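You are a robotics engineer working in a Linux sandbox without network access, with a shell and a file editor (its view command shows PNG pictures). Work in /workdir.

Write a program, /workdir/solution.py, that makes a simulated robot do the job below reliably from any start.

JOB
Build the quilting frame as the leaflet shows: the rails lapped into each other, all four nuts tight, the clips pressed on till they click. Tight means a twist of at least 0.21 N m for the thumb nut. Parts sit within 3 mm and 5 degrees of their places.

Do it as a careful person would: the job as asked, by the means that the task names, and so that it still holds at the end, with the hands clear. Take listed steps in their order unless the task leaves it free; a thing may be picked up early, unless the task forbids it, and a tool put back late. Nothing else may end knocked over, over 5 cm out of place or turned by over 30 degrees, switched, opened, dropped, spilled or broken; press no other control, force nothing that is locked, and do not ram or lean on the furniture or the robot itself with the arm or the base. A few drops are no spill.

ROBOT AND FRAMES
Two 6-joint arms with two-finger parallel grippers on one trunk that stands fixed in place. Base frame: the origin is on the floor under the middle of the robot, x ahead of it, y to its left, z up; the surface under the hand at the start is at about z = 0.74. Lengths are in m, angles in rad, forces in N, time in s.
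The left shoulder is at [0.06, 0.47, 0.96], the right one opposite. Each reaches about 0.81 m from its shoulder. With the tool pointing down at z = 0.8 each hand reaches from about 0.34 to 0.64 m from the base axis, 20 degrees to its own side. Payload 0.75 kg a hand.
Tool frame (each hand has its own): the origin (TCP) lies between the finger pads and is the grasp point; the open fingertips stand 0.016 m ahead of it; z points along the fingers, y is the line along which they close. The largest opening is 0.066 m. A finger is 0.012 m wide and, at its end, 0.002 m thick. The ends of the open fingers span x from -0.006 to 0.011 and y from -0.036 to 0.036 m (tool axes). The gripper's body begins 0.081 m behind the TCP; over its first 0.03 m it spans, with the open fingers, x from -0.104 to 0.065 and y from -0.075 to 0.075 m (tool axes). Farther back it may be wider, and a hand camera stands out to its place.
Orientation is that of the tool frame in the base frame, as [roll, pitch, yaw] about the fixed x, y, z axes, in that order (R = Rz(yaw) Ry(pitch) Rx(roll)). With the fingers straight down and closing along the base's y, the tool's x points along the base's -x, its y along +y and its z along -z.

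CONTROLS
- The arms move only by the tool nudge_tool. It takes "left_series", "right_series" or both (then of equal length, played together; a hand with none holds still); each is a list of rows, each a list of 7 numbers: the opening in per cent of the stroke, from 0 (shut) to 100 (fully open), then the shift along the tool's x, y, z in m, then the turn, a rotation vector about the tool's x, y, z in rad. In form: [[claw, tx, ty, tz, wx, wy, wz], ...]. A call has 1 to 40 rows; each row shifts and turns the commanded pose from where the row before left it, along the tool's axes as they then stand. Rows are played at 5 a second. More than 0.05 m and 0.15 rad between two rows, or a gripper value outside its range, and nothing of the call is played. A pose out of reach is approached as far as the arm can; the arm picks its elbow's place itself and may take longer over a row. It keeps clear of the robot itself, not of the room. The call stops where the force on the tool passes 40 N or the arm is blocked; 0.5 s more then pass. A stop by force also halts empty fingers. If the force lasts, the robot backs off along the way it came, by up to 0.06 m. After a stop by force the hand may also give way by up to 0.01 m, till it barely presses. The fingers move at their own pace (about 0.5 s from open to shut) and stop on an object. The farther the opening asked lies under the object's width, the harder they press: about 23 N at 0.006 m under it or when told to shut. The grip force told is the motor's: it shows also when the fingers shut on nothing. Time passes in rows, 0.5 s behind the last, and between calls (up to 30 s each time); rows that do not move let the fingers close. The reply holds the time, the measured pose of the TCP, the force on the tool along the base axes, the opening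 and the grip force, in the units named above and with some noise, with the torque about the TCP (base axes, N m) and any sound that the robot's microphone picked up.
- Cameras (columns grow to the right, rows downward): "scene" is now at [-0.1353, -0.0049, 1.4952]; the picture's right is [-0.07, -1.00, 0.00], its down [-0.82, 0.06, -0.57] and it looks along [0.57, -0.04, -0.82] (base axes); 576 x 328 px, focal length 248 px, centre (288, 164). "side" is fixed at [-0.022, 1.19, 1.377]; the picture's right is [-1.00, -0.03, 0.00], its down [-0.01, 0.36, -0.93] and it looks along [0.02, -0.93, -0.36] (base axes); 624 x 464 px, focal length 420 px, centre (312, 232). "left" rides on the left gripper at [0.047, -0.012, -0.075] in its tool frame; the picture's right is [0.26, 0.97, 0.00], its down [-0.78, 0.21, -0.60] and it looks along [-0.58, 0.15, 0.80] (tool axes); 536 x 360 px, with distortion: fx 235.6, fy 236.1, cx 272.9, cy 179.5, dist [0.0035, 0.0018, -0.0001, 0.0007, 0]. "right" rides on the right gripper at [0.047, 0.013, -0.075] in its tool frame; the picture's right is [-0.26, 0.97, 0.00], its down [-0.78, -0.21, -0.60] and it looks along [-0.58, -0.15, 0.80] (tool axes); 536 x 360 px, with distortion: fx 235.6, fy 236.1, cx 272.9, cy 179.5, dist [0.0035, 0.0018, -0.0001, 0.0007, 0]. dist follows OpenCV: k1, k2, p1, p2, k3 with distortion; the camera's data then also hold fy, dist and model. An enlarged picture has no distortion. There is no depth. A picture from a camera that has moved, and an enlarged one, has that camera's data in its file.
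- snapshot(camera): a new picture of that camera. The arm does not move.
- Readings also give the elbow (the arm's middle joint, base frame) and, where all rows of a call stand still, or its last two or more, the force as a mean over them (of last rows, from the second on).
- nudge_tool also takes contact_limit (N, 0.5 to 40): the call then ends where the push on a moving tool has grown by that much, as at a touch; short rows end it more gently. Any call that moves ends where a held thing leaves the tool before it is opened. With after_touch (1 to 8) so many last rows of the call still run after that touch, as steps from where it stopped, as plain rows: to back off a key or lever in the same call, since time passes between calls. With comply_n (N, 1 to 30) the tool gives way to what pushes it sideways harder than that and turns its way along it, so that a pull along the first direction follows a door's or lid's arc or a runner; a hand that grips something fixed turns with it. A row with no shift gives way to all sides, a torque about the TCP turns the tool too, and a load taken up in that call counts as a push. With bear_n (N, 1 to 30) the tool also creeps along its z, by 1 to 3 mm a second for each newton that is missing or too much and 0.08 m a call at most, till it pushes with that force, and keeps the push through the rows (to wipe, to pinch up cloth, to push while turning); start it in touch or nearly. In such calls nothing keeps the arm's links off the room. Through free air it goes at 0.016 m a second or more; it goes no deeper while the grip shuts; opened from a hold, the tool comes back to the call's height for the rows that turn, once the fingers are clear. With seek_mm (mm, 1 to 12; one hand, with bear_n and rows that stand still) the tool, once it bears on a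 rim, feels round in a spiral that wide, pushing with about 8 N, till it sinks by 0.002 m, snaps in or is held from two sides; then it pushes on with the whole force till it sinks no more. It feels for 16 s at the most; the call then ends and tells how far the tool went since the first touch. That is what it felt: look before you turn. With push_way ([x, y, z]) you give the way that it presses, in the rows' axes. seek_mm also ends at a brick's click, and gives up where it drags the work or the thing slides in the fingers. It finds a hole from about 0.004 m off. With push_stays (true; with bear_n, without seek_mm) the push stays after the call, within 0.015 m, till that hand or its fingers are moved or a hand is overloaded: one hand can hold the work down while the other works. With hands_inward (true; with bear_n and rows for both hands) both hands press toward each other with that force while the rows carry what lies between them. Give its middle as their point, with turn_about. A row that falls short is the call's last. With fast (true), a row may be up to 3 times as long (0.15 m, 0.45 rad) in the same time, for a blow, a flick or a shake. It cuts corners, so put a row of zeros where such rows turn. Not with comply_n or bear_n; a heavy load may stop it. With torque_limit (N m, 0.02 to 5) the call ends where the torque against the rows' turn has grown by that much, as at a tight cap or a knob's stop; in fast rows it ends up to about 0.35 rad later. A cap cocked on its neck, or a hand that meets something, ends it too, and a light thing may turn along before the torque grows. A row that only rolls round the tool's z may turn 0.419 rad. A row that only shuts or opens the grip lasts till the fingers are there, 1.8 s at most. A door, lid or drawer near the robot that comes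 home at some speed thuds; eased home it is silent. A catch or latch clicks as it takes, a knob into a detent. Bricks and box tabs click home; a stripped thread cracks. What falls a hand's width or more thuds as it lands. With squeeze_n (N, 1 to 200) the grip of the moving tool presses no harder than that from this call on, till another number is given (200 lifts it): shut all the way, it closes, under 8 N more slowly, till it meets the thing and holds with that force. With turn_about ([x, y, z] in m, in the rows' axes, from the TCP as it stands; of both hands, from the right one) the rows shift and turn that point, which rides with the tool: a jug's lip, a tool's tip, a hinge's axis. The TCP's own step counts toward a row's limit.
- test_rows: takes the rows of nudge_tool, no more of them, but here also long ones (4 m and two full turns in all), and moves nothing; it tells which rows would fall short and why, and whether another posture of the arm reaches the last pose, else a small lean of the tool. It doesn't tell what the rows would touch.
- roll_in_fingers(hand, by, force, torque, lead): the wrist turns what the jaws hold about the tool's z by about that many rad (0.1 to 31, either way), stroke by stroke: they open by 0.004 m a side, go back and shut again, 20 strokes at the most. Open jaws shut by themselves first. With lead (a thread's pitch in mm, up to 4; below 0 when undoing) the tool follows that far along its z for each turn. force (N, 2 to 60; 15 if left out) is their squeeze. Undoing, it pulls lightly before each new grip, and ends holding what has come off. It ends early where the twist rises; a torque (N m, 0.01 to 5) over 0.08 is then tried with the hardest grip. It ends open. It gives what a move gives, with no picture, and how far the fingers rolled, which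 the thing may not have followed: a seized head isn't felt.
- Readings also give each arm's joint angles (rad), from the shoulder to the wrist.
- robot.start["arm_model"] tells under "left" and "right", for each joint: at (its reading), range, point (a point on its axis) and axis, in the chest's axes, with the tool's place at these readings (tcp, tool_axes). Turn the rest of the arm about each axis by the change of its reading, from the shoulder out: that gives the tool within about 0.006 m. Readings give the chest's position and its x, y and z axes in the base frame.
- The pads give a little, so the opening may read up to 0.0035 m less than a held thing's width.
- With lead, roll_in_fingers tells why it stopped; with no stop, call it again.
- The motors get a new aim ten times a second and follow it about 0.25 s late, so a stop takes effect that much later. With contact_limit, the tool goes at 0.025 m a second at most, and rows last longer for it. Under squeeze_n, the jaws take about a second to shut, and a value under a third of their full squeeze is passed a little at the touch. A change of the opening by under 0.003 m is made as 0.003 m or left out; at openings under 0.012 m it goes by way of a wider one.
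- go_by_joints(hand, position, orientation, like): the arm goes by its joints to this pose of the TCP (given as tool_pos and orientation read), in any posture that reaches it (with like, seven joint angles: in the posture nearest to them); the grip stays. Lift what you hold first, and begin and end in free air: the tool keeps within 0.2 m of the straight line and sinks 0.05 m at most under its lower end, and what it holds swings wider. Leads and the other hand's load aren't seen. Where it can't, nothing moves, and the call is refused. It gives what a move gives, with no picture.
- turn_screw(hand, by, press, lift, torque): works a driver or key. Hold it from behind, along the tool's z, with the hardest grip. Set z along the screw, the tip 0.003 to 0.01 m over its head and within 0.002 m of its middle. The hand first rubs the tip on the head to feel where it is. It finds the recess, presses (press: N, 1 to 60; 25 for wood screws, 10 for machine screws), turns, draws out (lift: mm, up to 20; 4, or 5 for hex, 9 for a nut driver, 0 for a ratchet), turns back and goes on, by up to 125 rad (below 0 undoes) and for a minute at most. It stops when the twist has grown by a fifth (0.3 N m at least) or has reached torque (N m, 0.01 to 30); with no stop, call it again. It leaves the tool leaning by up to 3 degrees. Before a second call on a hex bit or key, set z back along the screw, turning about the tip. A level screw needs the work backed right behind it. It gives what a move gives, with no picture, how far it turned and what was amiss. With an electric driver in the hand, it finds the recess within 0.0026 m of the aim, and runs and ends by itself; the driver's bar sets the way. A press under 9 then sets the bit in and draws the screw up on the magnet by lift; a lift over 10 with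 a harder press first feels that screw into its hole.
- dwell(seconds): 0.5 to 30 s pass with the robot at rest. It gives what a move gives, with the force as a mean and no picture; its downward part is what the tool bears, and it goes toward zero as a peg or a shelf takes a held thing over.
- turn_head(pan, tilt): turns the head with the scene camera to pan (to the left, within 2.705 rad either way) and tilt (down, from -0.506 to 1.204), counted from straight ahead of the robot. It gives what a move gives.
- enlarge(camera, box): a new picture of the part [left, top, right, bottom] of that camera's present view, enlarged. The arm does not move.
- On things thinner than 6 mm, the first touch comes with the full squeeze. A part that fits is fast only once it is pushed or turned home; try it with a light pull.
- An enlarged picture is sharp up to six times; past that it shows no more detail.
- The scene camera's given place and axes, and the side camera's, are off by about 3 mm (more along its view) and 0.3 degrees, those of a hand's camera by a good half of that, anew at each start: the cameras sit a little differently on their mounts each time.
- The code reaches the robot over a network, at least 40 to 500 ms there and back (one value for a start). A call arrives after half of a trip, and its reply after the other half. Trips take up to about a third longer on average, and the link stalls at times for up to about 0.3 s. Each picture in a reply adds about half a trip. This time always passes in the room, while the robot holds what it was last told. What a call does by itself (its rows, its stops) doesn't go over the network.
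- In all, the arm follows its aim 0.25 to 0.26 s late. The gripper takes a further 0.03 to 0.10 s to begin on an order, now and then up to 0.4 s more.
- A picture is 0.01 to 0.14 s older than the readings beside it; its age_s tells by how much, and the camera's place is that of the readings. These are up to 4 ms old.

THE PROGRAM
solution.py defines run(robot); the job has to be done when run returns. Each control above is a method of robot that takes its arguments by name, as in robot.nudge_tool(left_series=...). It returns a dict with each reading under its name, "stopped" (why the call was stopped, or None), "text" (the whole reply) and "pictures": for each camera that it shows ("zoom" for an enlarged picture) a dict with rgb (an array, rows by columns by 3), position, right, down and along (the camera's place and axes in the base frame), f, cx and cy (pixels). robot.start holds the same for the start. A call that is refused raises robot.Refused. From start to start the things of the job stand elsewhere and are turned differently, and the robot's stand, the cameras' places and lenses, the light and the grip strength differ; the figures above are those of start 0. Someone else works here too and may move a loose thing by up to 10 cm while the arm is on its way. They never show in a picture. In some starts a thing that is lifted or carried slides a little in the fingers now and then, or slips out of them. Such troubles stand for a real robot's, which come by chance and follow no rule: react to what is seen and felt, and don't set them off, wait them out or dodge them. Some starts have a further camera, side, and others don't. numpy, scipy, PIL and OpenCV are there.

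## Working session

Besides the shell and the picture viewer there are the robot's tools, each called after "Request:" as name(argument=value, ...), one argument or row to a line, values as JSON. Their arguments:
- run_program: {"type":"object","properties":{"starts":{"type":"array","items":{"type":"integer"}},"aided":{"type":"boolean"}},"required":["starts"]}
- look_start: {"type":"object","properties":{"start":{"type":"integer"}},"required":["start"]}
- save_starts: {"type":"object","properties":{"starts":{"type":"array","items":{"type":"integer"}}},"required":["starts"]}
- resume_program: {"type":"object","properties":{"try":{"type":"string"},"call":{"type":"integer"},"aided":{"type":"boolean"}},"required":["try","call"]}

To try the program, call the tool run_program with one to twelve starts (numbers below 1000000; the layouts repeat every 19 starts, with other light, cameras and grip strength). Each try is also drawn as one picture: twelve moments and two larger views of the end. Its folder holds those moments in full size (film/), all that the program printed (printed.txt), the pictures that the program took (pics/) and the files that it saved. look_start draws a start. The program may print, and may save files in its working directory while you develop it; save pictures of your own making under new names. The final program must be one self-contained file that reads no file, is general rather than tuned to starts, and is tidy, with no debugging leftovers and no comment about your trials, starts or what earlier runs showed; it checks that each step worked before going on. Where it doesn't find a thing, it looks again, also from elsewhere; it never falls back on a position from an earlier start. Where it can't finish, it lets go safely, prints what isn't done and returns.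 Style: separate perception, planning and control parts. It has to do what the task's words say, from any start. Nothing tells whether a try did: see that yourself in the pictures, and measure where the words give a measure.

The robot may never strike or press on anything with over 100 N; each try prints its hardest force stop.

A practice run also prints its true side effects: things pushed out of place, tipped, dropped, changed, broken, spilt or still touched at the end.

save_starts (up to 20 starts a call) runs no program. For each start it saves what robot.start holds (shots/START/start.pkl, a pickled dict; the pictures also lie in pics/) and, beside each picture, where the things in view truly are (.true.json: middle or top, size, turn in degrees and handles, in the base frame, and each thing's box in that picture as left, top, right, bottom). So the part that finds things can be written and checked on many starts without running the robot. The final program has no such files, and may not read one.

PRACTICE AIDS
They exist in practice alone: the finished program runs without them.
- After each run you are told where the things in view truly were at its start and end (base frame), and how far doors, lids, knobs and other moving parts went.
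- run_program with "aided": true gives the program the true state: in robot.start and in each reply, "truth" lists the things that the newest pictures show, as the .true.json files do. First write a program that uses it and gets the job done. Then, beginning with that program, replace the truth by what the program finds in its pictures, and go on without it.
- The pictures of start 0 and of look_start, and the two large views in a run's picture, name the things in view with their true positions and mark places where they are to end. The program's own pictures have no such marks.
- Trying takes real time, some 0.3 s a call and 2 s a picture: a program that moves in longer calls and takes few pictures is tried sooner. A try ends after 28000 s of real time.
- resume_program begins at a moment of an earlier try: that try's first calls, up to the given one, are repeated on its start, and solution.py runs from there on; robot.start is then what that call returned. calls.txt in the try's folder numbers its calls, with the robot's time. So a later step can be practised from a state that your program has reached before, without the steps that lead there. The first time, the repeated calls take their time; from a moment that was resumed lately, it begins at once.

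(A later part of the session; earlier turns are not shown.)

```bash
cd /workdir; cat src/30_belief.py src/35_fit.py
```

```text
# ======================================================================================
# Perception: one Kalman filter holds the errors of arms and cameras and the parts' poses
# ======================================================================================

class Belief:
    CAPACITY = 320

    def __init__(self):
        self.x = np.zeros(self.CAPACITY)
        self.P = np.zeros((self.CAPACITY, self.CAPACITY))
        self.used = 0

    def add(self, sigmas):
        index = np.arange(self.used, self.used + len(sigmas))
        self.used += len(sigmas)
        self.reset(index, sigmas)
        return index

    def reset(self, index, sigmas, kept=0.0):
        """Forgets what is known of some unknowns, but for the share that is kept."""
        self.x[index] *= kept
        self.P[index, :] *= kept
        self.P[:, index] *= kept
        self.loosen(index, np.asarray(sigmas) * np.sqrt(1 - kept ** 2))

    def loosen(self, index, sigmas):
        self.P[index, index] += np.square(sigmas)

    def save(self):
        return self.x.copy(), self.P.copy()

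    def restore(self, saved):
        self.x, self.P = saved[0].copy(), saved[1].copy()


def doubt(shift, turn):
    """Standard deviations of a pose, from mm and degrees."""
    return np.concatenate([np.ones(3) * shift * MM, np.ones(3) * turn * DEG])


class Body:
    """A part, placed in the room, on another body or in a hand."""

    def __init__(self, belief, kind):
        self.belief, self.kind, self.index = belief, kind, belief.add(np.zeros(6))
        self.parent, self.anchor, self.known = None, pose(), False

    def put(self, T, sigmas, parent=None):
        self.parent, self.known = parent, True
        self.anchor = inverse(self.frame()) @ T @ pose(self.kind.middle)
        self.belief.reset(self.index, sigmas)

    def lose(self):
        """Notes that it isn't known where it is; it keeps its last pose in the room."""
        self.put(self.pose(), np.zeros(6))
        self.known = False

    def loosen(self, sigmas):
        self.belief.loosen(self.index, sigmas)

    def slide(self, T):
        """Notes that it was slid along the table to about this pose."""
        self.anchor = moved(T @ pose(self.kind.middle), -self.belief.x[self.index])
        self.loosen(self.freedom())

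    def freedom(self):
        """How it may move unnoticed: a held or mounted part in every way, a loose one along the table."""
        turn = 4 * min(1, 0.08 / self.kind.extent[0])
        return doubt(2.5, turn) if self.parent else doubt([3, 3, 0], [0, 0, turn])

    def swings(self, T, reach):
        """The doubt of turns about the axes that move its ends by so many mm, when it lies as at T."""
        extent = np.abs(T[:3, :3]) @ self.kind.extent
        return np.append(np.zeros(3), 2 * reach * MM / np.sqrt(extent @ extent - extent ** 2))

    def covers(self, eye, point):
        """Whether it lies in the line of sight to a point, in front or behind."""
        eye, point = apply(inverse(self.pose()), [eye, point])
        return np.isfinite(self.kind.hull.crossing(eye, (point - eye)[None])[0])

    def frame(self):
        return self.parent.pose() if self.parent else pose()

    def local(self):
        return moved(self.anchor, self.belief.x[self.index]) @ pose(-self.kind.middle)

    def pose(self):
        return self.frame() @ self.local()

    def middle(self):
        return apply(self.pose(), self.kind.middle)

    def jacobian(self):
        J = self.parent.jacobian() if self.parent else np.zeros((6, Belief.CAPACITY))
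        J[:, self.index] += twists(self.middle(), self.frame()[:3, :3])
        return J


class Fixture:
    """Something that stays where it is."""

    def __init__(self, kind, T):
        self.kind, self.place = kind, T

    def pose(self):
        return self.place


class Hand:
    """Where a hand and its camera truly are, given what the motors read."""

    PLAY = np.array([1.2, 1.2, 1.2, 2.0, 2.0, 2.0]) * 1e-3
    ERRORS = np.concatenate([[12, 10, 12, 35, 30, 25],      # the joints' zeros
                             [3, 5, 5, 4, 4, 2],            # their gains
                             [2] * 12,                      # lean of their axes
                             [8, 8],                        # sag of shoulder and elbow
                             [2.5, 2.5, 2.5]]) * 1e-3       # the shoulder's place
    # A finger, in mm from its pad: convex pieces that hide things, and clean edges with their outward side.
    FINGER = [np.array(piece) * MM for piece in (
        [(-2, 0, 16), (7.5, 0, 16), (7.5, 3.6, 16), (-28, 7, -55), (24, 6, -45), (19, 27, -40), (-10, 40, -60)],
        [(23, 7, -42), (21, 32, -38), (28, 9, -50), (27, 36, -48), (20, 48, -50), (27, 8, -66), (27, 40, -66),
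         (-28, 7, -55), (-20, 8, -75), (0, 60, -70)])]
    EDGES = np.array([[(-1.5, 0, 16), (7.1, 0, 16.2), (0, -1, 1)],
                      [(-2.6, 0.1, 14), (-12.8, 2.9, -14), (-1, -1, 0)],
                      [(7.6, 4.4, 14), (12.6, 14.3, -10), (1, 0, 1)]]) * MM

    HOUSING = [Block((-20, 22), (-75, 75), (-108, -81), DARK), Block((22, 64), (-20, 20), (-98, -70), DARK),
               Block((-104, -35), (-23, 23), (-135, -88), DARK), Block((-38, 38), (-38, 38), (-220, -115), DARK)]

    def __init__(self, belief, name, start):
        self.belief, self.name = belief, name
        self.kinematics = Kinematics(start["arm_model"][name], np.array(start["chest position"]))
        self.index = belief.add(np.concatenate([self.PLAY, self.ERRORS]))
        self.mount_index = belief.add(doubt(2, 0.25))
        side = 1 if name == "left" else -1
        right, along = np.array([0.2565 * side, 0.9666, 0]), np.array([-0.5773, 0.1532 * side, 0.802])
        self.mount = pose((0.0471, -0.0125 * side, -0.0755), nearest_axes([right, np.cross(along, right), along]))
        tool = camera_pose(start["pictures"][name]) @ inverse(self.mount)
        self.bias = difference(tool, self.reading(start))
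        self.q = self.seen_q = self.kinematics.solve(tool)
        self.width = start[name + "_grip_width"]

    def reading(self, reply):
        return pose(reply[self.name + "_tool_pos"], Rotation.from_euler("xyz", reply[self.name + "_orientation"]).as_matrix())

    def read(self, reply):
        self.q = self.kinematics.solve(moved(self.reading(reply), self.bias))
        self.width = reply[self.name + "_grip_width"]

    def read_picture(self, picture):
        """Takes the posture from a picture; the more the arm has moved, the less is known of its joints' play."""
        self.q = self.kinematics.solve(camera_pose(picture) @ inverse(self.mount))
        self.belief.reset(self.index[:6], self.PLAY, np.exp(-size(self.q - self.seen_q) / 0.8))
        self.seen_q = self.q

    def error_twists(self, q):
        tool, points, links = self.kinematics.chain(q)
        turns = np.array([twists(point, axes)[:, 3:] for point, axes in zip(points, links)])
        joints = np.arange(6)
        own = turns[joints, :, [2, 1, 1, 2, 1, 2]].T
        levers = np.linalg.norm((points[4] - points[1:3])[:, :2], axis=1)
        return tool, np.hstack([own, own, own * (q - [0, 0.3, 1.5, 0, 1, 0]), turns[:, :, 0].T,
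                                turns[joints, :, [1, 2, 2, 1, 2, 1]].T, own[:, 1:3] * levers, np.eye(6)[:, :3]])

    def pose(self, q=None):
        tool, errors = self.error_twists(self.q if q is None else q)
        step = errors @ self.belief.x[self.index]
        return moved(tool, np.concatenate([step[:3] + np.cross(step[3:], tool[:3, 3]), step[3:]]))

    def posture(self, T):
        """The motor angles at which the hand truly has a pose."""
        aim = T
        for _ in range(3):
            q = self.kinematics.solve(aim)
            aim = moved(T, difference(self.kinematics.forward(q), self.pose(q)))
        return self.kinematics.solve(aim)

    def jacobian(self):
        J = np.zeros((6, Belief.CAPACITY))
        J[:, self.index] = self.error_twists(self.q)[1]
        return J

    def camera(self):
        tool, J = self.pose(), self.jacobian()
        T = tool @ moved(self.mount, self.belief.x[self.mount_index])
        J[:, self.mount_index] = twists(T[:3, 3], tool[:3, :3])
        return T, J

    def on_fingers(self, points):
        return on_fingers(points, self.width)

    def pieces(self, whole):
        """The corners of the convex pieces of the fingers, or of the whole arm."""
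        pieces = [corners for piece in self.FINGER for corners in self.on_fingers(piece)]
        pieces += [box_corners(block.low, block.high) for block in self.HOUSING if whole]
        tool, joints = self.pose(), self.kinematics.chain(self.q)[1]
        links = [np.vstack([box_corners(end - 0.04, end + 0.04) for end in joints[k:k + 2]]) for k in (1, 2) if whole]
        return [apply(tool, corners) for corners in pieces] + links


def on_fingers(points, opening):
    return [(points + Y * opening / 2) * [1, side, 1] for side in (-1, 1)]


class Head:
    """Where the scene camera truly is."""

    name = "scene"

    def __init__(self, belief):
        self.belief, self.index, self.given = belief, belief.add(doubt([3, 3, 7], 0.35)), pose()

    def read_picture(self, picture):
        self.given = camera_pose(picture)

    def camera(self):
        T = self.given @ moved(pose(), self.belief.x[self.index])
        J = np.zeros((6, Belief.CAPACITY))
        J[:, self.index] = twists(T[:3, 3], T[:3, :3])
        return T, J


def nearest_axes(rows):
    return Rotation.from_matrix(np.array(rows, float).T).as_matrix()


def camera_pose(picture):
    return pose(picture["position"], nearest_axes([picture["right"], picture["down"], picture["along"]]))


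class View:
    """A picture with its lens."""

    def __init__(self, picture, owner, hands=()):
        self.owner, self.hands, self.rgb = owner, hands, np.asarray(picture["rgb"])
        self.smooth = cv2.GaussianBlur(self.rgb.astype(np.float32), (0, 0), 0.8)
        self.shape = np.array(self.rgb.shape[1::-1])
        self.focal = np.array([picture["f"], picture.get("fy", picture["f"])])
        self.centre = np.array([picture["cx"], picture["cy"]]) - 0.5
        self.dist = picture.get("dist", np.zeros(5))
        self.locate()

    def locate(self):
        self.pose, self.jacobian = self.owner.camera()
        self.eye = self.pose[:3, 3]

    def depth(self, points):
        return (points - self.eye) @ self.pose[:3, 2]

    def project(self, points):
        local = (points - self.eye) @ self.pose[:3, :3]
        x, y = np.moveaxis(local[..., :2] / np.maximum(local[..., 2:], 0.003), -1, 0)
        k1, k2, p1, p2, _ = self.dist
        r2 = np.minimum(x * x + y * y, 3)
        scale = 1 + k1 * r2 + k2 * r2 * r2 + 2 * p1 * y + 2 * p2 * x
        return np.stack([x * scale + p2 * r2, y * scale + p1 * r2], -1) * self.focal + self.centre

    def free(self):
        """A mask of the pixels that the robot doesn't hide."""
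        mask = np.ones(self.rgb.shape[:2], np.uint8)
        for hand in self.hands:
            for corners in hand.pieces(hand is not self.owner):
                if hand is not self.owner and self.depth(corners).min() < 0.05:
                    continue
                hull = cv2.convexHull(np.clip(self.project(corners), -2e4, 2e4).astype(np.int32))
                cv2.fillConvexPoly(mask, hull, 0)
                cv2.polylines(mask, [hull], True, 0, int(2 + 0.002 * self.focal[0] / max(0.09, self.depth(corners).min())))
        return mask > 0

class Outline:
    """Points on the visible outlines of some bodies, kept in the bodies' own axes."""

    def __init__(self, view, bodies, others=(), fingers=False):
        self.view, self.owners, pieces = view, [], []
        poses = {body: body.pose() for body in [*bodies, *others]}
        for body in bodies:
            eye = apply(inverse(poses[body]), view.eye)
            spacing = np.clip(7 * size(eye) / view.focal[0], 0.0012, 0.004) * (2 if body.kind.extent[0] > 0.1 else 1)
            pieces += [(*shape.outline(eye, spacing), shape.tone, len(self.owners), isinstance(shape, Bore))
                       for shape in body.kind.solids + body.kind.bores]
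            self.owners.append(body)
        if fingers:
            for edges, side in zip(view.owner.on_fingers(Hand.EDGES), (-1, 1)):
                for (a, b, _), outward in zip(edges, Hand.EDGES[:, 2] * [1, side, 1]):
                    points = a + spread(1, 0.16)[:, None] * (b - a)
                    pieces.append((*rounded(view.owner.mount[:3, 3], points, 0 * points + unit(b - a), outward, 0),
                                   DARK, len(self.owners), False))
            self.owners.append(view.owner)
        counts = [len(piece[0]) for piece in pieces]
        self.local = np.stack([np.vstack([piece[k] for piece in pieces]) for k in range(3)], 1)
        self.tones = np.repeat([np.resize(piece[3], (3, 3)) for piece in pieces], counts, 0).astype(np.float32)
        self.owner = np.repeat([piece[4] for piece in pieces], counts)
        self.bore = np.repeat([piece[5] for piece in pieces], counts)
        self.keep(self.in_picture(len(bodies)))
        self.keep(self.unhidden(poses))

    def keep(self, chosen):
        self.local, self.tones, self.owner, self.bore = (a[chosen] for a in (self.local, self.tones, self.owner, self.bore))

    def placed(self):
        poses = np.array([owner.pose() for owner in self.owners])[self.owner]
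        points, tangents, normals = np.einsum("nij,nkj->kni", poses[:, :3, :3], self.local)
        return points + poses[:, :3, 3], tangents, normals

    def in_picture(self, body_count):
        points = self.placed()[0]
        pixels = self.view.project(points)
        inside = (self.view.depth(points) > 0.02) & np.all((pixels > 4) & (pixels < self.view.shape - 5), axis=1)
        column, row = pixels[inside].astype(int).T
        inside[inside] = self.view.free()[row, column] | (self.owner[inside] == body_count)
        return inside

    def unhidden(self, poses):
        """Points that nothing covers, and that don't stand against more of the same material."""
        points, _, normals = self.placed()
        rays = points + 0.7 * MM * normals - self.view.eye
        front = 1 - 0.002 / np.linalg.norm(rays, axis=1)
        visible = np.ones(len(points), bool)
        for body, T in poses.items():
            eye, local = apply(inverse(T), self.view.eye), rays @ T[:3, :3]
            for solid in body.kind.solids:
                crossing = solid.crossing(eye, local)
                alike = np.all(self.tones == np.resize(solid.tone, (3, 3)).astype(np.float32), axis=(1, 2))
                visible &= (crossing > front) & ~(alike & ~self.bore & np.isfinite(crossing))
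        return visible


class Edges:
    """What a picture shows across an outline, and how the outline would move with its bodies' twists."""

    STEP = 0.5

    def __init__(self, outline):
        self.outline, view = outline, outline.view
        points, tangents, normals = outline.placed()
        self.pixels = view.project(points)
        slopes = np.stack([view.project(points + 1e-5 * axis) - self.pixels for axis in np.eye(3)], -1) / 1e-5
        self.along = unit(np.einsum("nij,nj->ni", slopes, tangents))
        self.across = self.along[:, ::-1] * [1, -1]
        self.across *= np.where(np.einsum("ni,nij,nj->n", self.across, slopes, normals) < 0, -1, 1)[:, None]
        gradient = np.einsum("ni,nij->nj", self.across, slopes)
        self.noise, swell = np.hypot([[0.4], [0.28]], np.outer([0.15 * MM, 0.22 * MM], np.linalg.norm(gradient, axis=1)))
        rows = np.zeros((len(points), len(outline.owners), 7))
        rows[np.arange(len(points)), outline.owner] = np.column_stack([gradient, np.cross(points, gradient), swell])
        self.rows = rows.reshape(len(points), -1)

    def scan(self, reach):
        """Rates every place within reach, in pixels, as the edge, and finds how far off the sharpest change lies."""
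        offsets = np.arange(-int(reach / self.STEP) - 6, int(reach / self.STEP) + 7) * self.STEP
        line = self.pixels[:, None] + offsets[:, None] * self.across[:, None]
        colours = sum(cv2.remap(self.outline.view.smooth, (line + side * self.along[:, None]).astype(np.float32), None,
                                cv2.INTER_LINEAR, borderMode=cv2.BORDER_REPLICATE) for side in (-1.3, 0, 1.3)) / 3
        logs = np.log(colours + 10)
        fall = np.einsum("nsc,nkc->nsk", logs[:, 4:-8] - logs[:, 8:-4], self.outline.tones).max(axis=2).clip(0)
        self.offsets, self.colours = offsets[6:-6], colours
        self.strength = fall ** 2 / (fall ** 2 + 0.045 ** 2) * np.sqrt(fall / (ndimage.maximum_filter1d(fall, 25) + 1e-6))
        self.peaks = np.where(fall >= ndimage.maximum_filter1d(fall, 5), self.strength, 0)
        self.peaks[:, [0, -1]] = 0

    def nearest(self, expected, tolerance):
        """For each point the offset of the likeliest edge round the expected one, and that edge's strength."""
        rating = self.peaks * np.exp(-0.5 * ((self.offsets - expected[:, None]) / tolerance[:, None]) ** 2)
        rows, best = np.arange(len(rating)), rating.argmax(axis=1)
        window = self.colours[rows[:, None], best[:, None] + np.arange(1, 12)]
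        fall = np.einsum("nsc,nc->ns", -np.diff(window, axis=1), window[:, 2] - window[:, -3]).clip(0) ** 2 + 1e-9
        fine = fall @ (np.arange(10) - 4.5) / fall.sum(axis=1) * self.STEP
        return self.offsets[best] + fine, self.peaks[rows, best]

    def search(self, mean, covariance, random):
        """The twists that put the outline on edges best, by ever narrower rounds of guesses."""
        values, vectors = np.linalg.eigh(covariance)
        root = vectors * np.sqrt(values.clip(0))
        effect = self.rows @ root
        _, gains, ways = np.linalg.svd(effect, full_matrices=False)
        ways = ways[gains > 2][:14]
        effect, centre = (effect @ ways.T).astype(np.float32), self.rows @ mean - self.offsets[0]
        width = np.median(np.linalg.norm(effect, axis=1))
        best, rows = np.zeros(len(ways)), np.arange(len(effect))
        for scale in (1.3, 0.8, 0.5, 0.3, 0.2, 0.12, 0.07):
            if scale * width < 0.6:
                break
            blur = max(1.0, 0.25 * scale * width / self.STEP)
            soft = ndimage.gaussian_filter1d(ndimage.maximum_filter1d(self.strength, int(blur) * 2 + 1), blur)
            guesses = best + scale * random.standard_normal((400, len(ways))) * np.linspace(0, 1, 400)[:, None] ** 0.3
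            places = ((guesses @ effect.T + centre) / self.STEP + 0.5).astype(int).clip(0, len(self.offsets) - 1)
            best = guesses[np.argmax(soft[rows, places].sum(axis=1) - 0.5 * np.sum(guesses ** 2, axis=1))]
        return mean + root @ (ways.T @ best)

    def settle(self, twist, mean, covariance, trusted):
        """Robust least squares from a first guess; gives the normal equations and the points that agree."""
        owner = self.outline.owner
        share = np.minimum(1, 40 / np.bincount(owner)[owner]) * trusted[owner]
        for slack in (6, 4, 3, 2, 2):
            found, strength = self.nearest(self.rows @ twist, slack * self.noise)
            misfit = (found - self.rows @ twist) / self.noise
            weight = share * strength / self.noise ** 2 / (1 + (misfit / slack) ** 2) ** 2
            information = self.rows.T @ (weight[:, None] * self.rows)
            pull = self.rows.T @ (weight * (found - self.rows @ mean))
            twist = mean + covariance @ np.linalg.solve(np.eye(len(mean)) + information @ covariance, pull)
        self.agree = (np.abs(found - self.rows @ twist) < 3 * self.noise) & (strength > 0.25)
        return information, pull


def fit_view(belief, view, bodies, others=(), fingers=False):
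    """Corrects the belief by the bodies' outlines in a picture.

    Gives for each body that should be in view the share of its outline, with all that it bears, that was found.
    """
    outline = Outline(view, bodies, others, fingers)
    counts = np.bincount(outline.owner, minlength=len(outline.owners))
    outline.keep(counts[outline.owner] >= 8)
    if not len(outline.owner):
        return {}
    before, random = belief.x.copy(), np.random.default_rng(0)
    trusted = counts >= 8
    for rough in (True, False):
        A = np.vstack([np.vstack([owner.jacobian() - view.jacobian, np.zeros(Belief.CAPACITY)]) for owner in outline.owners])
        covariance = A @ belief.P @ A.T + np.diag(np.tile([0] * 6 + [1], len(outline.owners)))
        mean, edges = A @ (before - belief.x), Edges(outline)
        if rough:
            spreads = np.sqrt(np.sum(edges.rows @ covariance * edges.rows, axis=1))
            edges.scan(min(90, 3.5 * np.percentile(spreads, 90) + 4 * edges.noise.max() + 2))
            guess = edges.search(mean, covariance, random)
            edges.settle(guess, mean, covariance, trusted)
            trusted &= np.bincount(outline.owner, edges.agree, len(counts)) > 0.45 * counts
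        else:
            edges.scan(4 * edges.noise.max() + 3)
            guess = 0 * mean
        information, pull = edges.settle(guess, mean, covariance, trusted)
        gain = belief.P @ A.T @ np.linalg.inv(np.eye(len(mean)) + information @ covariance)
        belief.x = before + gain @ pull
        view.locate()
    belief.P -= gain @ information @ (A @ belief.P)
    belief.P = (belief.P + belief.P.T) / 2
    found = np.bincount(outline.owner, edges.agree, len(counts))
    groups = {body: [k for k, part in enumerate(bodies) if body in (part, part.parent) and counts[k] >= 8] for body in bodies}
    return {body: float(found[group].sum() / counts[group].sum()) for body, group in groups.items() if group}
```

```bash
cd /workdir; cat src/38_overview.py src/40_scene.py src/42_world.py
```

```text
class Overview:
    """Pictures from one place, laid onto the table's plane and sorted by material."""

    CELL, FAR_LEFT, SHAPE = 0.002, np.array([0.92, 0.7]), (370, 730)
    # Log of red by green, of green by blue and of green, each less that of the table top: mean and spread.
    MATERIALS = [("table", (0, 0.01, -0.03), (0.035, 0.045, 0.2)), ("table", (0.06, 0.09, -0.4), (0.035, 0.045, 0.2)),
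                 ("white", (0.13, 0.18, -0.03), (0.04, 0.05, 0.17)), ("white", (0.08, 0.1, 0.3), (0.04, 0.05, 0.17)),
                 ("tray", (0.17, 0.32, 0.1), (0.04, 0.055, 0.22)), ("felt", (-0.03, 0.12, -0.9), (0.05, 0.09, 0.3)),
                 ("plate", (0.41, 0.57, -0.45), (0.045, 0.07, 0.27)), ("wood", (0.31, 0.45, 0), (0.045, 0.07, 0.25)),
                 ("brass", (0.35, 1.1, -0.15), (0.08, 0.2, 0.4)), ("teal", (-0.6, 0.08, -0.15), (0.14, 0.1, 0.4)),
                 ("black", (0.09, 0.13, -0.95), (0.06, 0.09, 0.25))]

    def __init__(self, views):
        self.eye = views[0].eye
        self.ground = self.point(np.stack(np.meshgrid(np.arange(self.SHAPE[1]), np.arange(self.SHAPE[0])), -1))
        total, weights = 0, 1e-9
        for view in views:
            pixels = view.project(self.ground).astype(np.float32)
            weight = cv2.remap(ndimage.distance_transform_cdt(np.pad(view.free(), 1))[1:-1, 1:-1].astype(np.float32),
                               pixels, None, cv2.INTER_NEAREST) * (view.depth(self.ground) > 0.02)
            total = total + weight[..., None] * cv2.remap(view.smooth, pixels, None, cv2.INTER_LINEAR)
            weights = weights + weight
        self.rgb, self.seen = total / weights[..., None], weights > 1.5
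        colours = np.log(self.rgb + 4) @ np.array([[1, 0, 0], [-1, 1, 1], [0, -1, 0]])
        colours -= self.table_colour(colours[self.seen][::7])
        self.shares = {}
        for name, mean, width in self.MATERIALS:
            self.shares[name] = self.shares.get(name, 0) + (1 + np.sum(((colours - mean) / width) ** 2, -1) / 6) ** -4.5
        total = sum(self.shares.values()) + 1e-4
        self.shares = {name: (share / total * self.seen).astype(np.float32) for name, share in self.shares.items()}

    @staticmethod
    def table_colour(colours):
        """The commonest greyish colour."""
        greys = colours[(np.abs(colours[:, 0]) < 0.2) & (np.abs(colours[:, 1] - 0.1) < 0.25) & (colours[:, 2] > 4)]
        if not len(greys):
            return np.zeros(3)
        tried = greys[::1 + len(greys) // 200]
        alike = np.abs((greys - tried[:, None]) / [0.03, 0.04, 0.3]).max(axis=2) < 1
        return greys[alike[alike.sum(axis=1).argmax()]].mean(axis=0)

    def point(self, cells, height=TABLE):
        """The points at a height that show in these cells (column, row)."""
        flat = self.FAR_LEFT - np.asarray(cells)[..., ::-1] * self.CELL
        ground = np.concatenate([flat, np.full_like(flat[..., :1], TABLE)], -1)
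        return self.eye + (ground - self.eye) * (self.eye[2] - height) / (self.eye[2] - TABLE)

    def cell(self, points):
        ground = self.eye + (points - self.eye) * (self.eye[2] - TABLE) / (self.eye[2] - points[..., 2:])
        return (self.FAR_LEFT - ground[..., :2])[..., ::-1] / self.CELL

    def cover(self, body):
        """The cells that a body hides."""
        mask = np.zeros(self.SHAPE, np.uint8)
        points = apply(body.pose(), body.kind.cloud(size(body.kind.extent) / 5))
        cv2.fillConvexPoly(mask, cv2.convexHull(self.cell(points[points[:, 2] < self.eye[2] - 0.02]).round().astype(np.int32)), 1)
        return cv2.dilate(mask, np.ones((3, 3))) > 0

    def erase(self, cells, materials=None):
        for material in materials or self.shares:
            self.shares[material][cells] = 0

    def find_easel(self):
        """The pose of the leaflet's easel, from the near edge of the largest white patch."""
        white = cv2.morphologyEx((self.shares["white"] > 0.5).astype(np.uint8), cv2.MORPH_CLOSE, np.ones((5, 5)))
        outlines, _ = cv2.findContours(cv2.morphologyEx(white, cv2.MORPH_OPEN, np.ones((7, 23))), cv2.RETR_EXTERNAL,
                                       cv2.CHAIN_APPROX_SIMPLE)
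        patches = [outline for outline in outlines if cv2.contourArea(outline) > 500 and outline[..., 1].min() < 20]
        if not patches:
            raise Trouble("the leaflet isn't seen")
        corners = self.point(cv2.approxPolyDP(cv2.convexHull(np.vstack(patches)), 2, True)[:, 0])
        a, b = max(zip(corners, np.roll(corners, 1, 0)), key=lambda ends: ends[0][1] - ends[1][1])
        axes = rotation(Z * (heading(a - b) - np.pi / 2))
        foot = corners[(corners - a) @ axes[:, 0] < 0.06] @ axes
        return pose(axes @ [a @ axes[:, 0] - 0.005, (foot[:, 1].min() + foot[:, 1].max()) / 2, TABLE],
                    axes @ rotation(Y * 22 * DEG)) @ pose(X * EASEL.extent[0] / 2)

    def match(self, kind, likeness, T, cell):
        """Shifts a pose round a cell till its outline best parts the kind's materials from the rest; gives a score too."""
        points, _, normals = kind.hull.outline(apply(inverse(T), self.eye), 0.003)
        weights = np.sum(np.abs(normals @ normals[::3].T) ** 8 + 1e-3, axis=1) ** -0.4
        half, reach = int(size(kind.extent) / self.CELL * 0.55) + 12, int(kind.extent.max() / 2 / self.CELL)
        stencil = np.zeros((2 * half + 1,) * 2, np.float32)
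        for offset, weight in ((-0.006, 0.5), (-0.002, 0.5), (0.002, -0.3), (0.005, -0.5)):
            columns, rows = (self.cell(apply(T, points + offset * normals)) - cell + half).round().astype(int).clip(0, 2 * half).T
            np.add.at(stencil, (rows, columns), weight * weights / weights.sum())
        window = cv2.getRectSubPix(likeness, [2 * (half + reach) + 1] * 2, [float(c) for c in cell])
        covering = np.zeros((2 * reach + 1,) * 2, np.uint8)
        cv2.fillConvexPoly(covering, cv2.convexHull((np.add(cell, reach) - self.cell(apply(T, points))).astype(np.int32)), 1)
        _, score, _, best = cv2.minMaxLoc(cv2.matchTemplate(window, stencil, cv2.TM_CCORR), covering)
        return score, shifted(T, self.point(np.add(cell, best) - reach, T[2, 3]) - self.point(cell, T[2, 3]))

    def find(self, kind, rests, places):
        """The places at which a thing seems to lie, the likeliest first: for each a score and a pose in every rest."""
        likeness = sum(weight * self.shares[material] for material, weight in kind.materials.items())
        density, found = cv2.GaussianBlur(likeness, (0, 0), np.sqrt(kind.extent[1] * size(kind.extent)) / 8 / self.CELL), []
        for _ in range(places):
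            _, peak, _, cell = cv2.minMaxLoc(density)
            if peak < 0.2:
                break
            poses = []
            for rest in rests:
                foot = self.point(cell, TABLE + np.abs(rest[2]) @ kind.extent / 2) * [1, 1, 0] + Z * TABLE
                yaws = [0] if kind.round and abs(rest[2, 2]) > 0.5 else spread(np.pi, min(0.2, 0.009 / kind.extent.max()))
                poses.append(max((self.match(kind, likeness, kind.resting(foot, yaw, rest), cell) for yaw in yaws), key=first))
            found.append(poses)
            corners = cv2.convexHull(self.cell(apply(max(poses, key=first)[1], kind.cloud())).astype(np.int32))
            cv2.fillConvexPoly(density, corners, 0)
            cv2.polylines(density, [corners], True, 0, 7)
            cv2.circle(density, cell, 7, 0, -1)
        return sorted(found, key=lambda poses: -max(map(first, poses)))


class Cameras:
    """Takes pictures of places in the room."""

    def __init__(self, robot, belief):
        self.robot, self.head = robot, Head(belief)
        self.hands = {name: Hand(belief, name, robot.start) for name in ("left", "right")}
        self.lenses = dict(robot.start["pictures"])

    def aim_head(self, point):
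        way = np.subtract(point, self.lenses["scene"]["position"])
        self.robot.turn_head(pan=float(heading(way)), tilt=float(np.arctan2(-way[2], size(way[:2]))))
        self.whole(self.head)

    def whole(self, owner):
        picture = self.lenses[owner.name] = self.robot.snapshot(camera=owner.name)["pictures"][owner.name]
        owner.read_picture(picture)
        return View(picture, owner, list(self.hands.values()))

    def close_up(self, owner, points, margin):
        """An enlarged picture that holds the points with a margin, in m."""
        lens, points = View(self.lenses[owner.name], owner), np.atleast_2d(points)
        pixels, border = lens.project(points), margin * lens.focal / np.maximum(lens.depth(points), 0.03)[:, None]
        low, high = (pixels - border).min(0).clip(0, lens.shape), (pixels + border).max(0).clip(0, lens.shape)
        half = lens.shape / 2 * np.clip(((high - low) / lens.shape).max(), 1 / 6, 0.98)
        centre = np.clip((low + high) / 2, half, lens.shape - half)
        picture = self.robot.enlarge(camera=owner.name, box=[*(centre - half).tolist(), *(centre + half).tolist()])
        owner.read_picture(picture["pictures"]["zoom"])
        return View(picture["pictures"]["zoom"], owner, list(self.hands.values()))

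    def overview(self):
        """Overlapping pictures of all of the table that the arms can reach."""
        rows = [((0.19, 0.5), (-0.72, -0.24, 0.2, 0.66)), ((0.48, 0.86), (-0.72, -0.24, 0.2, 0.66))]
        return [self.close_up(self.head, [(x, y, TABLE) for x in xs for y in pair], 0.02)
                for xs, ys in rows for pair in zip(ys, ys[1:])]


class Scene:
    """All that is known of the table and the things on it."""

    def __init__(self):
        self.belief = Belief()
        self.base = Body(self.belief, BASE)
        self.parts = [Body(self.belief, kind) for kind, count in KIT.items() for _ in range(count)]
        self.platform = Fixture(PLATFORM, pose((0.08, 0, TABLE)))
        self.table, self.trays, self.easel = None, [], None

    def known(self):
        return [body for body in [self.base, *self.parts] if body.known]

    def loose(self, kind=None):
        return [body for body in self.parts if body.known and body.parent is None and kind in (None, body.kind)]

    def mounted(self, *kinds):
        return [body for body in self.parts if body.known and body.parent is self.base and body.kind in kinds]

    def things(self):
        return [*self.known(), *self.trays, self.platform, self.easel]

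    def on_table(self, points, margin):
        return np.all((points[..., :2] > self.table[0] + margin) & (points[..., :2] < self.table[1] - margin), axis=-1)

    def levels(self, points, more=(), margin=0.0):
        """The height of the table, a tray, the base plate or a further thing under each point, or within a margin of it."""
        levels = np.full(points.shape[:-1], TABLE)
        for thing in [*self.trays, *[self.base] * self.base.known, *more]:
            top, T = thing.kind.solids[0], thing.pose()
            inside = np.all(np.abs(apply(inverse(T), points)[..., :2]) < top.high[:2] + margin, axis=-1)
            levels[inside] = T[2, 3] + top.high[2]
        return levels

    def lay(self, body, T, shift, turn, eye=None):
        """Notes that a body lies loose within mm and degrees of a pose, or of where that pose shows from an eye."""
        middle = apply(T, body.kind.middle)
        way = Z if eye is None else (eye - middle) / (eye - middle)[2]
        bottom = middle[2] - np.abs(T[2, :3]) @ body.kind.extent / 2
        points = apply(T, body.kind.cloud()) + way * (TABLE + 0.008 - bottom)
        levels = [TABLE] if body is self.base else [self.levels(points, margin=margin) for margin in (-0.004, 0.004)]
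        low, high = np.min(levels), np.max(levels)
        level, rise, tip = (high, 0.5, 0.3) if high == low else (0.3 * low + 0.7 * high, 4, 8)
        if body.kind is WASHER and eye is not None:     # it may sit on a peg's collar
            level, rise = level + 0.006, 3
        tips = tip * np.minimum(1, 0.04 / (np.abs(T[[1, 0], :3]) @ body.kind.extent))
        body.put(shifted(T, way * (level - bottom)), doubt([shift, shift, rise], [*tips, turn]))

    def fit(self, view, bodies=None):
        """Fits the known things, or some of them, to a picture; gives the share of each outline that was found."""
        view.locate()
        bodies = bodies or self.known()
        others = [body for body in self.known() if body not in bodies]
        return fit_view(self.belief, view, bodies, others, isinstance(view.owner, Hand)) if bodies else {}

    def fit_all(self, views):
        """Fits to one picture after the other; gives the greatest share found of each outline."""
        shares = {}
        for view in views:
            for body, share in self.fit(view).items():
                shares[body] = max(share, shares.get(body, 0))
        return shares

    def find_on_base(self, body, place, rises, views):
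        """Finds at about which of some heights over a place on the base a body sits; tells whether it does."""
        before, trials = self.belief.save(), []
        for rise in rises:
            self.belief.restore(before)
            body.put(self.base.pose() @ shifted(place, Z * rise), doubt([1, 1, 1.5], 0) + body.swings(place, 1), self.base)
            shares = [fit[body] for fit in map(self.fit, views) if body in fit]
            trials.append((np.mean(shares or [0]), body.anchor, self.belief.save()))
            if trials[-1][0] > 0.75:
                break
        share, body.anchor, after = max(trials, key=first)
        self.belief.restore(after)
        return share > 0.4

    def track(self, view, watched):
        """Like fit, but a watched body that isn't where it should be is sought in ever wider surroundings."""
        before = self.belief.save()
        shares, after = self.fit(view), self.belief.save()
        for body, scale in itertools.product(watched, (1, 3)):
            if shares.get(body, 1) < 0.7:
                self.belief.restore(before)
                body.loosen(scale * body.freedom())
                loosened, trial = self.belief.save(), self.fit(view)
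                if trial.get(body, 0) > max(0.55, shares[body] + 0.15):
                    shares, before, after = trial, loosened, self.belief.save()
        self.belief.restore(after)
        return shares

    def find_furniture(self, overview):
        bare = ndimage.binary_opening(overview.shares["table"] > 0.5, np.ones((7, 7))) & ~overview.cover(self.platform)
        if not bare.any():
            raise Trouble("the table isn't seen")
        self.table = np.percentile(overview.ground[bare, :2], [0.3, 99.7], axis=0) + [[-0.008], [0.008]]
        overview.erase(~self.on_table(overview.ground, 0.01))
        furniture = [Fixture(EASEL, overview.find_easel())]
        for kind in (PARTS_TRAY, RAIL_TRAY):
            overview.erase(overview.cover(furniture[-1]))
            places = overview.find(kind, kind.rests, 2)
            if not places:
                raise Trouble(f"the {kind.name} isn't seen")
            T = places[0][0][1]
            furniture.append(Fixture(kind, pose(T[:3, 3], rotation(Z * wrap(heading(T[:3, 0]), np.pi)))))
        self.easel, *self.trays = furniture

    def survey(self, views):
        """Checks the loose things against pictures from one place, and looks in them for the missing ones."""
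        fresh = self.easel is None
        if fresh:
            self.find_furniture(Overview(views))
        for body, share in self.fit_all(views).items():
            body.known = share > 0.55 or body.parent is not None
        self.search(views, fallen=not fresh)

    def search(self, views, fallen=True):
        """Looks for the missing things in pictures from one place."""
        overview = Overview(views)
        overview.erase(~self.on_table(overview.ground, 0.005) | overview.cover(self.easel))
        for kind in [BASE, *KIT]:
            missing = [body for body in [self.base, *self.parts] if body.kind is kind and not body.known]
            if missing:
                for body in self.known() * (kind is not BASE):
                    overview.erase(overview.cover(body), ["plate"] if body is self.base else None)
                places = overview.find(kind, kind.rests if fallen else kind.rests[:1], 2 * len(missing) + 4)
                for needed, poses in itertools.product((0.8, 0.55), places):
                    if missing and self.confirm(missing[-1], poses, views, needed):
                        missing.pop()

    def confirm(self, body, poses, views, needed):
        """Gives a missing body the one of these poses that the picture's edges bear out best, if any."""
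        score, T = max(poses, key=first)
        middle = apply(T, body.kind.middle)
        view = max(views, key=lambda v: np.minimum(v.project(middle), v.shape - v.project(middle)).min())
        if score < 0.25 or any(other.covers(view.eye, middle) for other in self.loose()):
            return False
        before, former, trials = self.belief.save(), body.anchor, []
        for score, T in poses:
            self.belief.restore(before)
            T = max(T @ body.kind.symmetries, key=lambda S: S[:3, 0] @ former[:3, 0]) if body is self.base else T
            self.lay(body, T, 3, 6 * min(1, 0.08 / body.kind.extent[0]), view.eye)
            share = self.fit(view, [body]).get(body, 0)
            trials.append((share + 0.3 * score + 0.05 * (T[2, 2] > 0.9), share, body.anchor, self.belief.save()))
        _, share, anchor, after = max(trials, key=first)
        body.known = share > needed
        body.anchor = anchor if body.known else former
        self.belief.restore(after if body.known else before)
        return body.known
```

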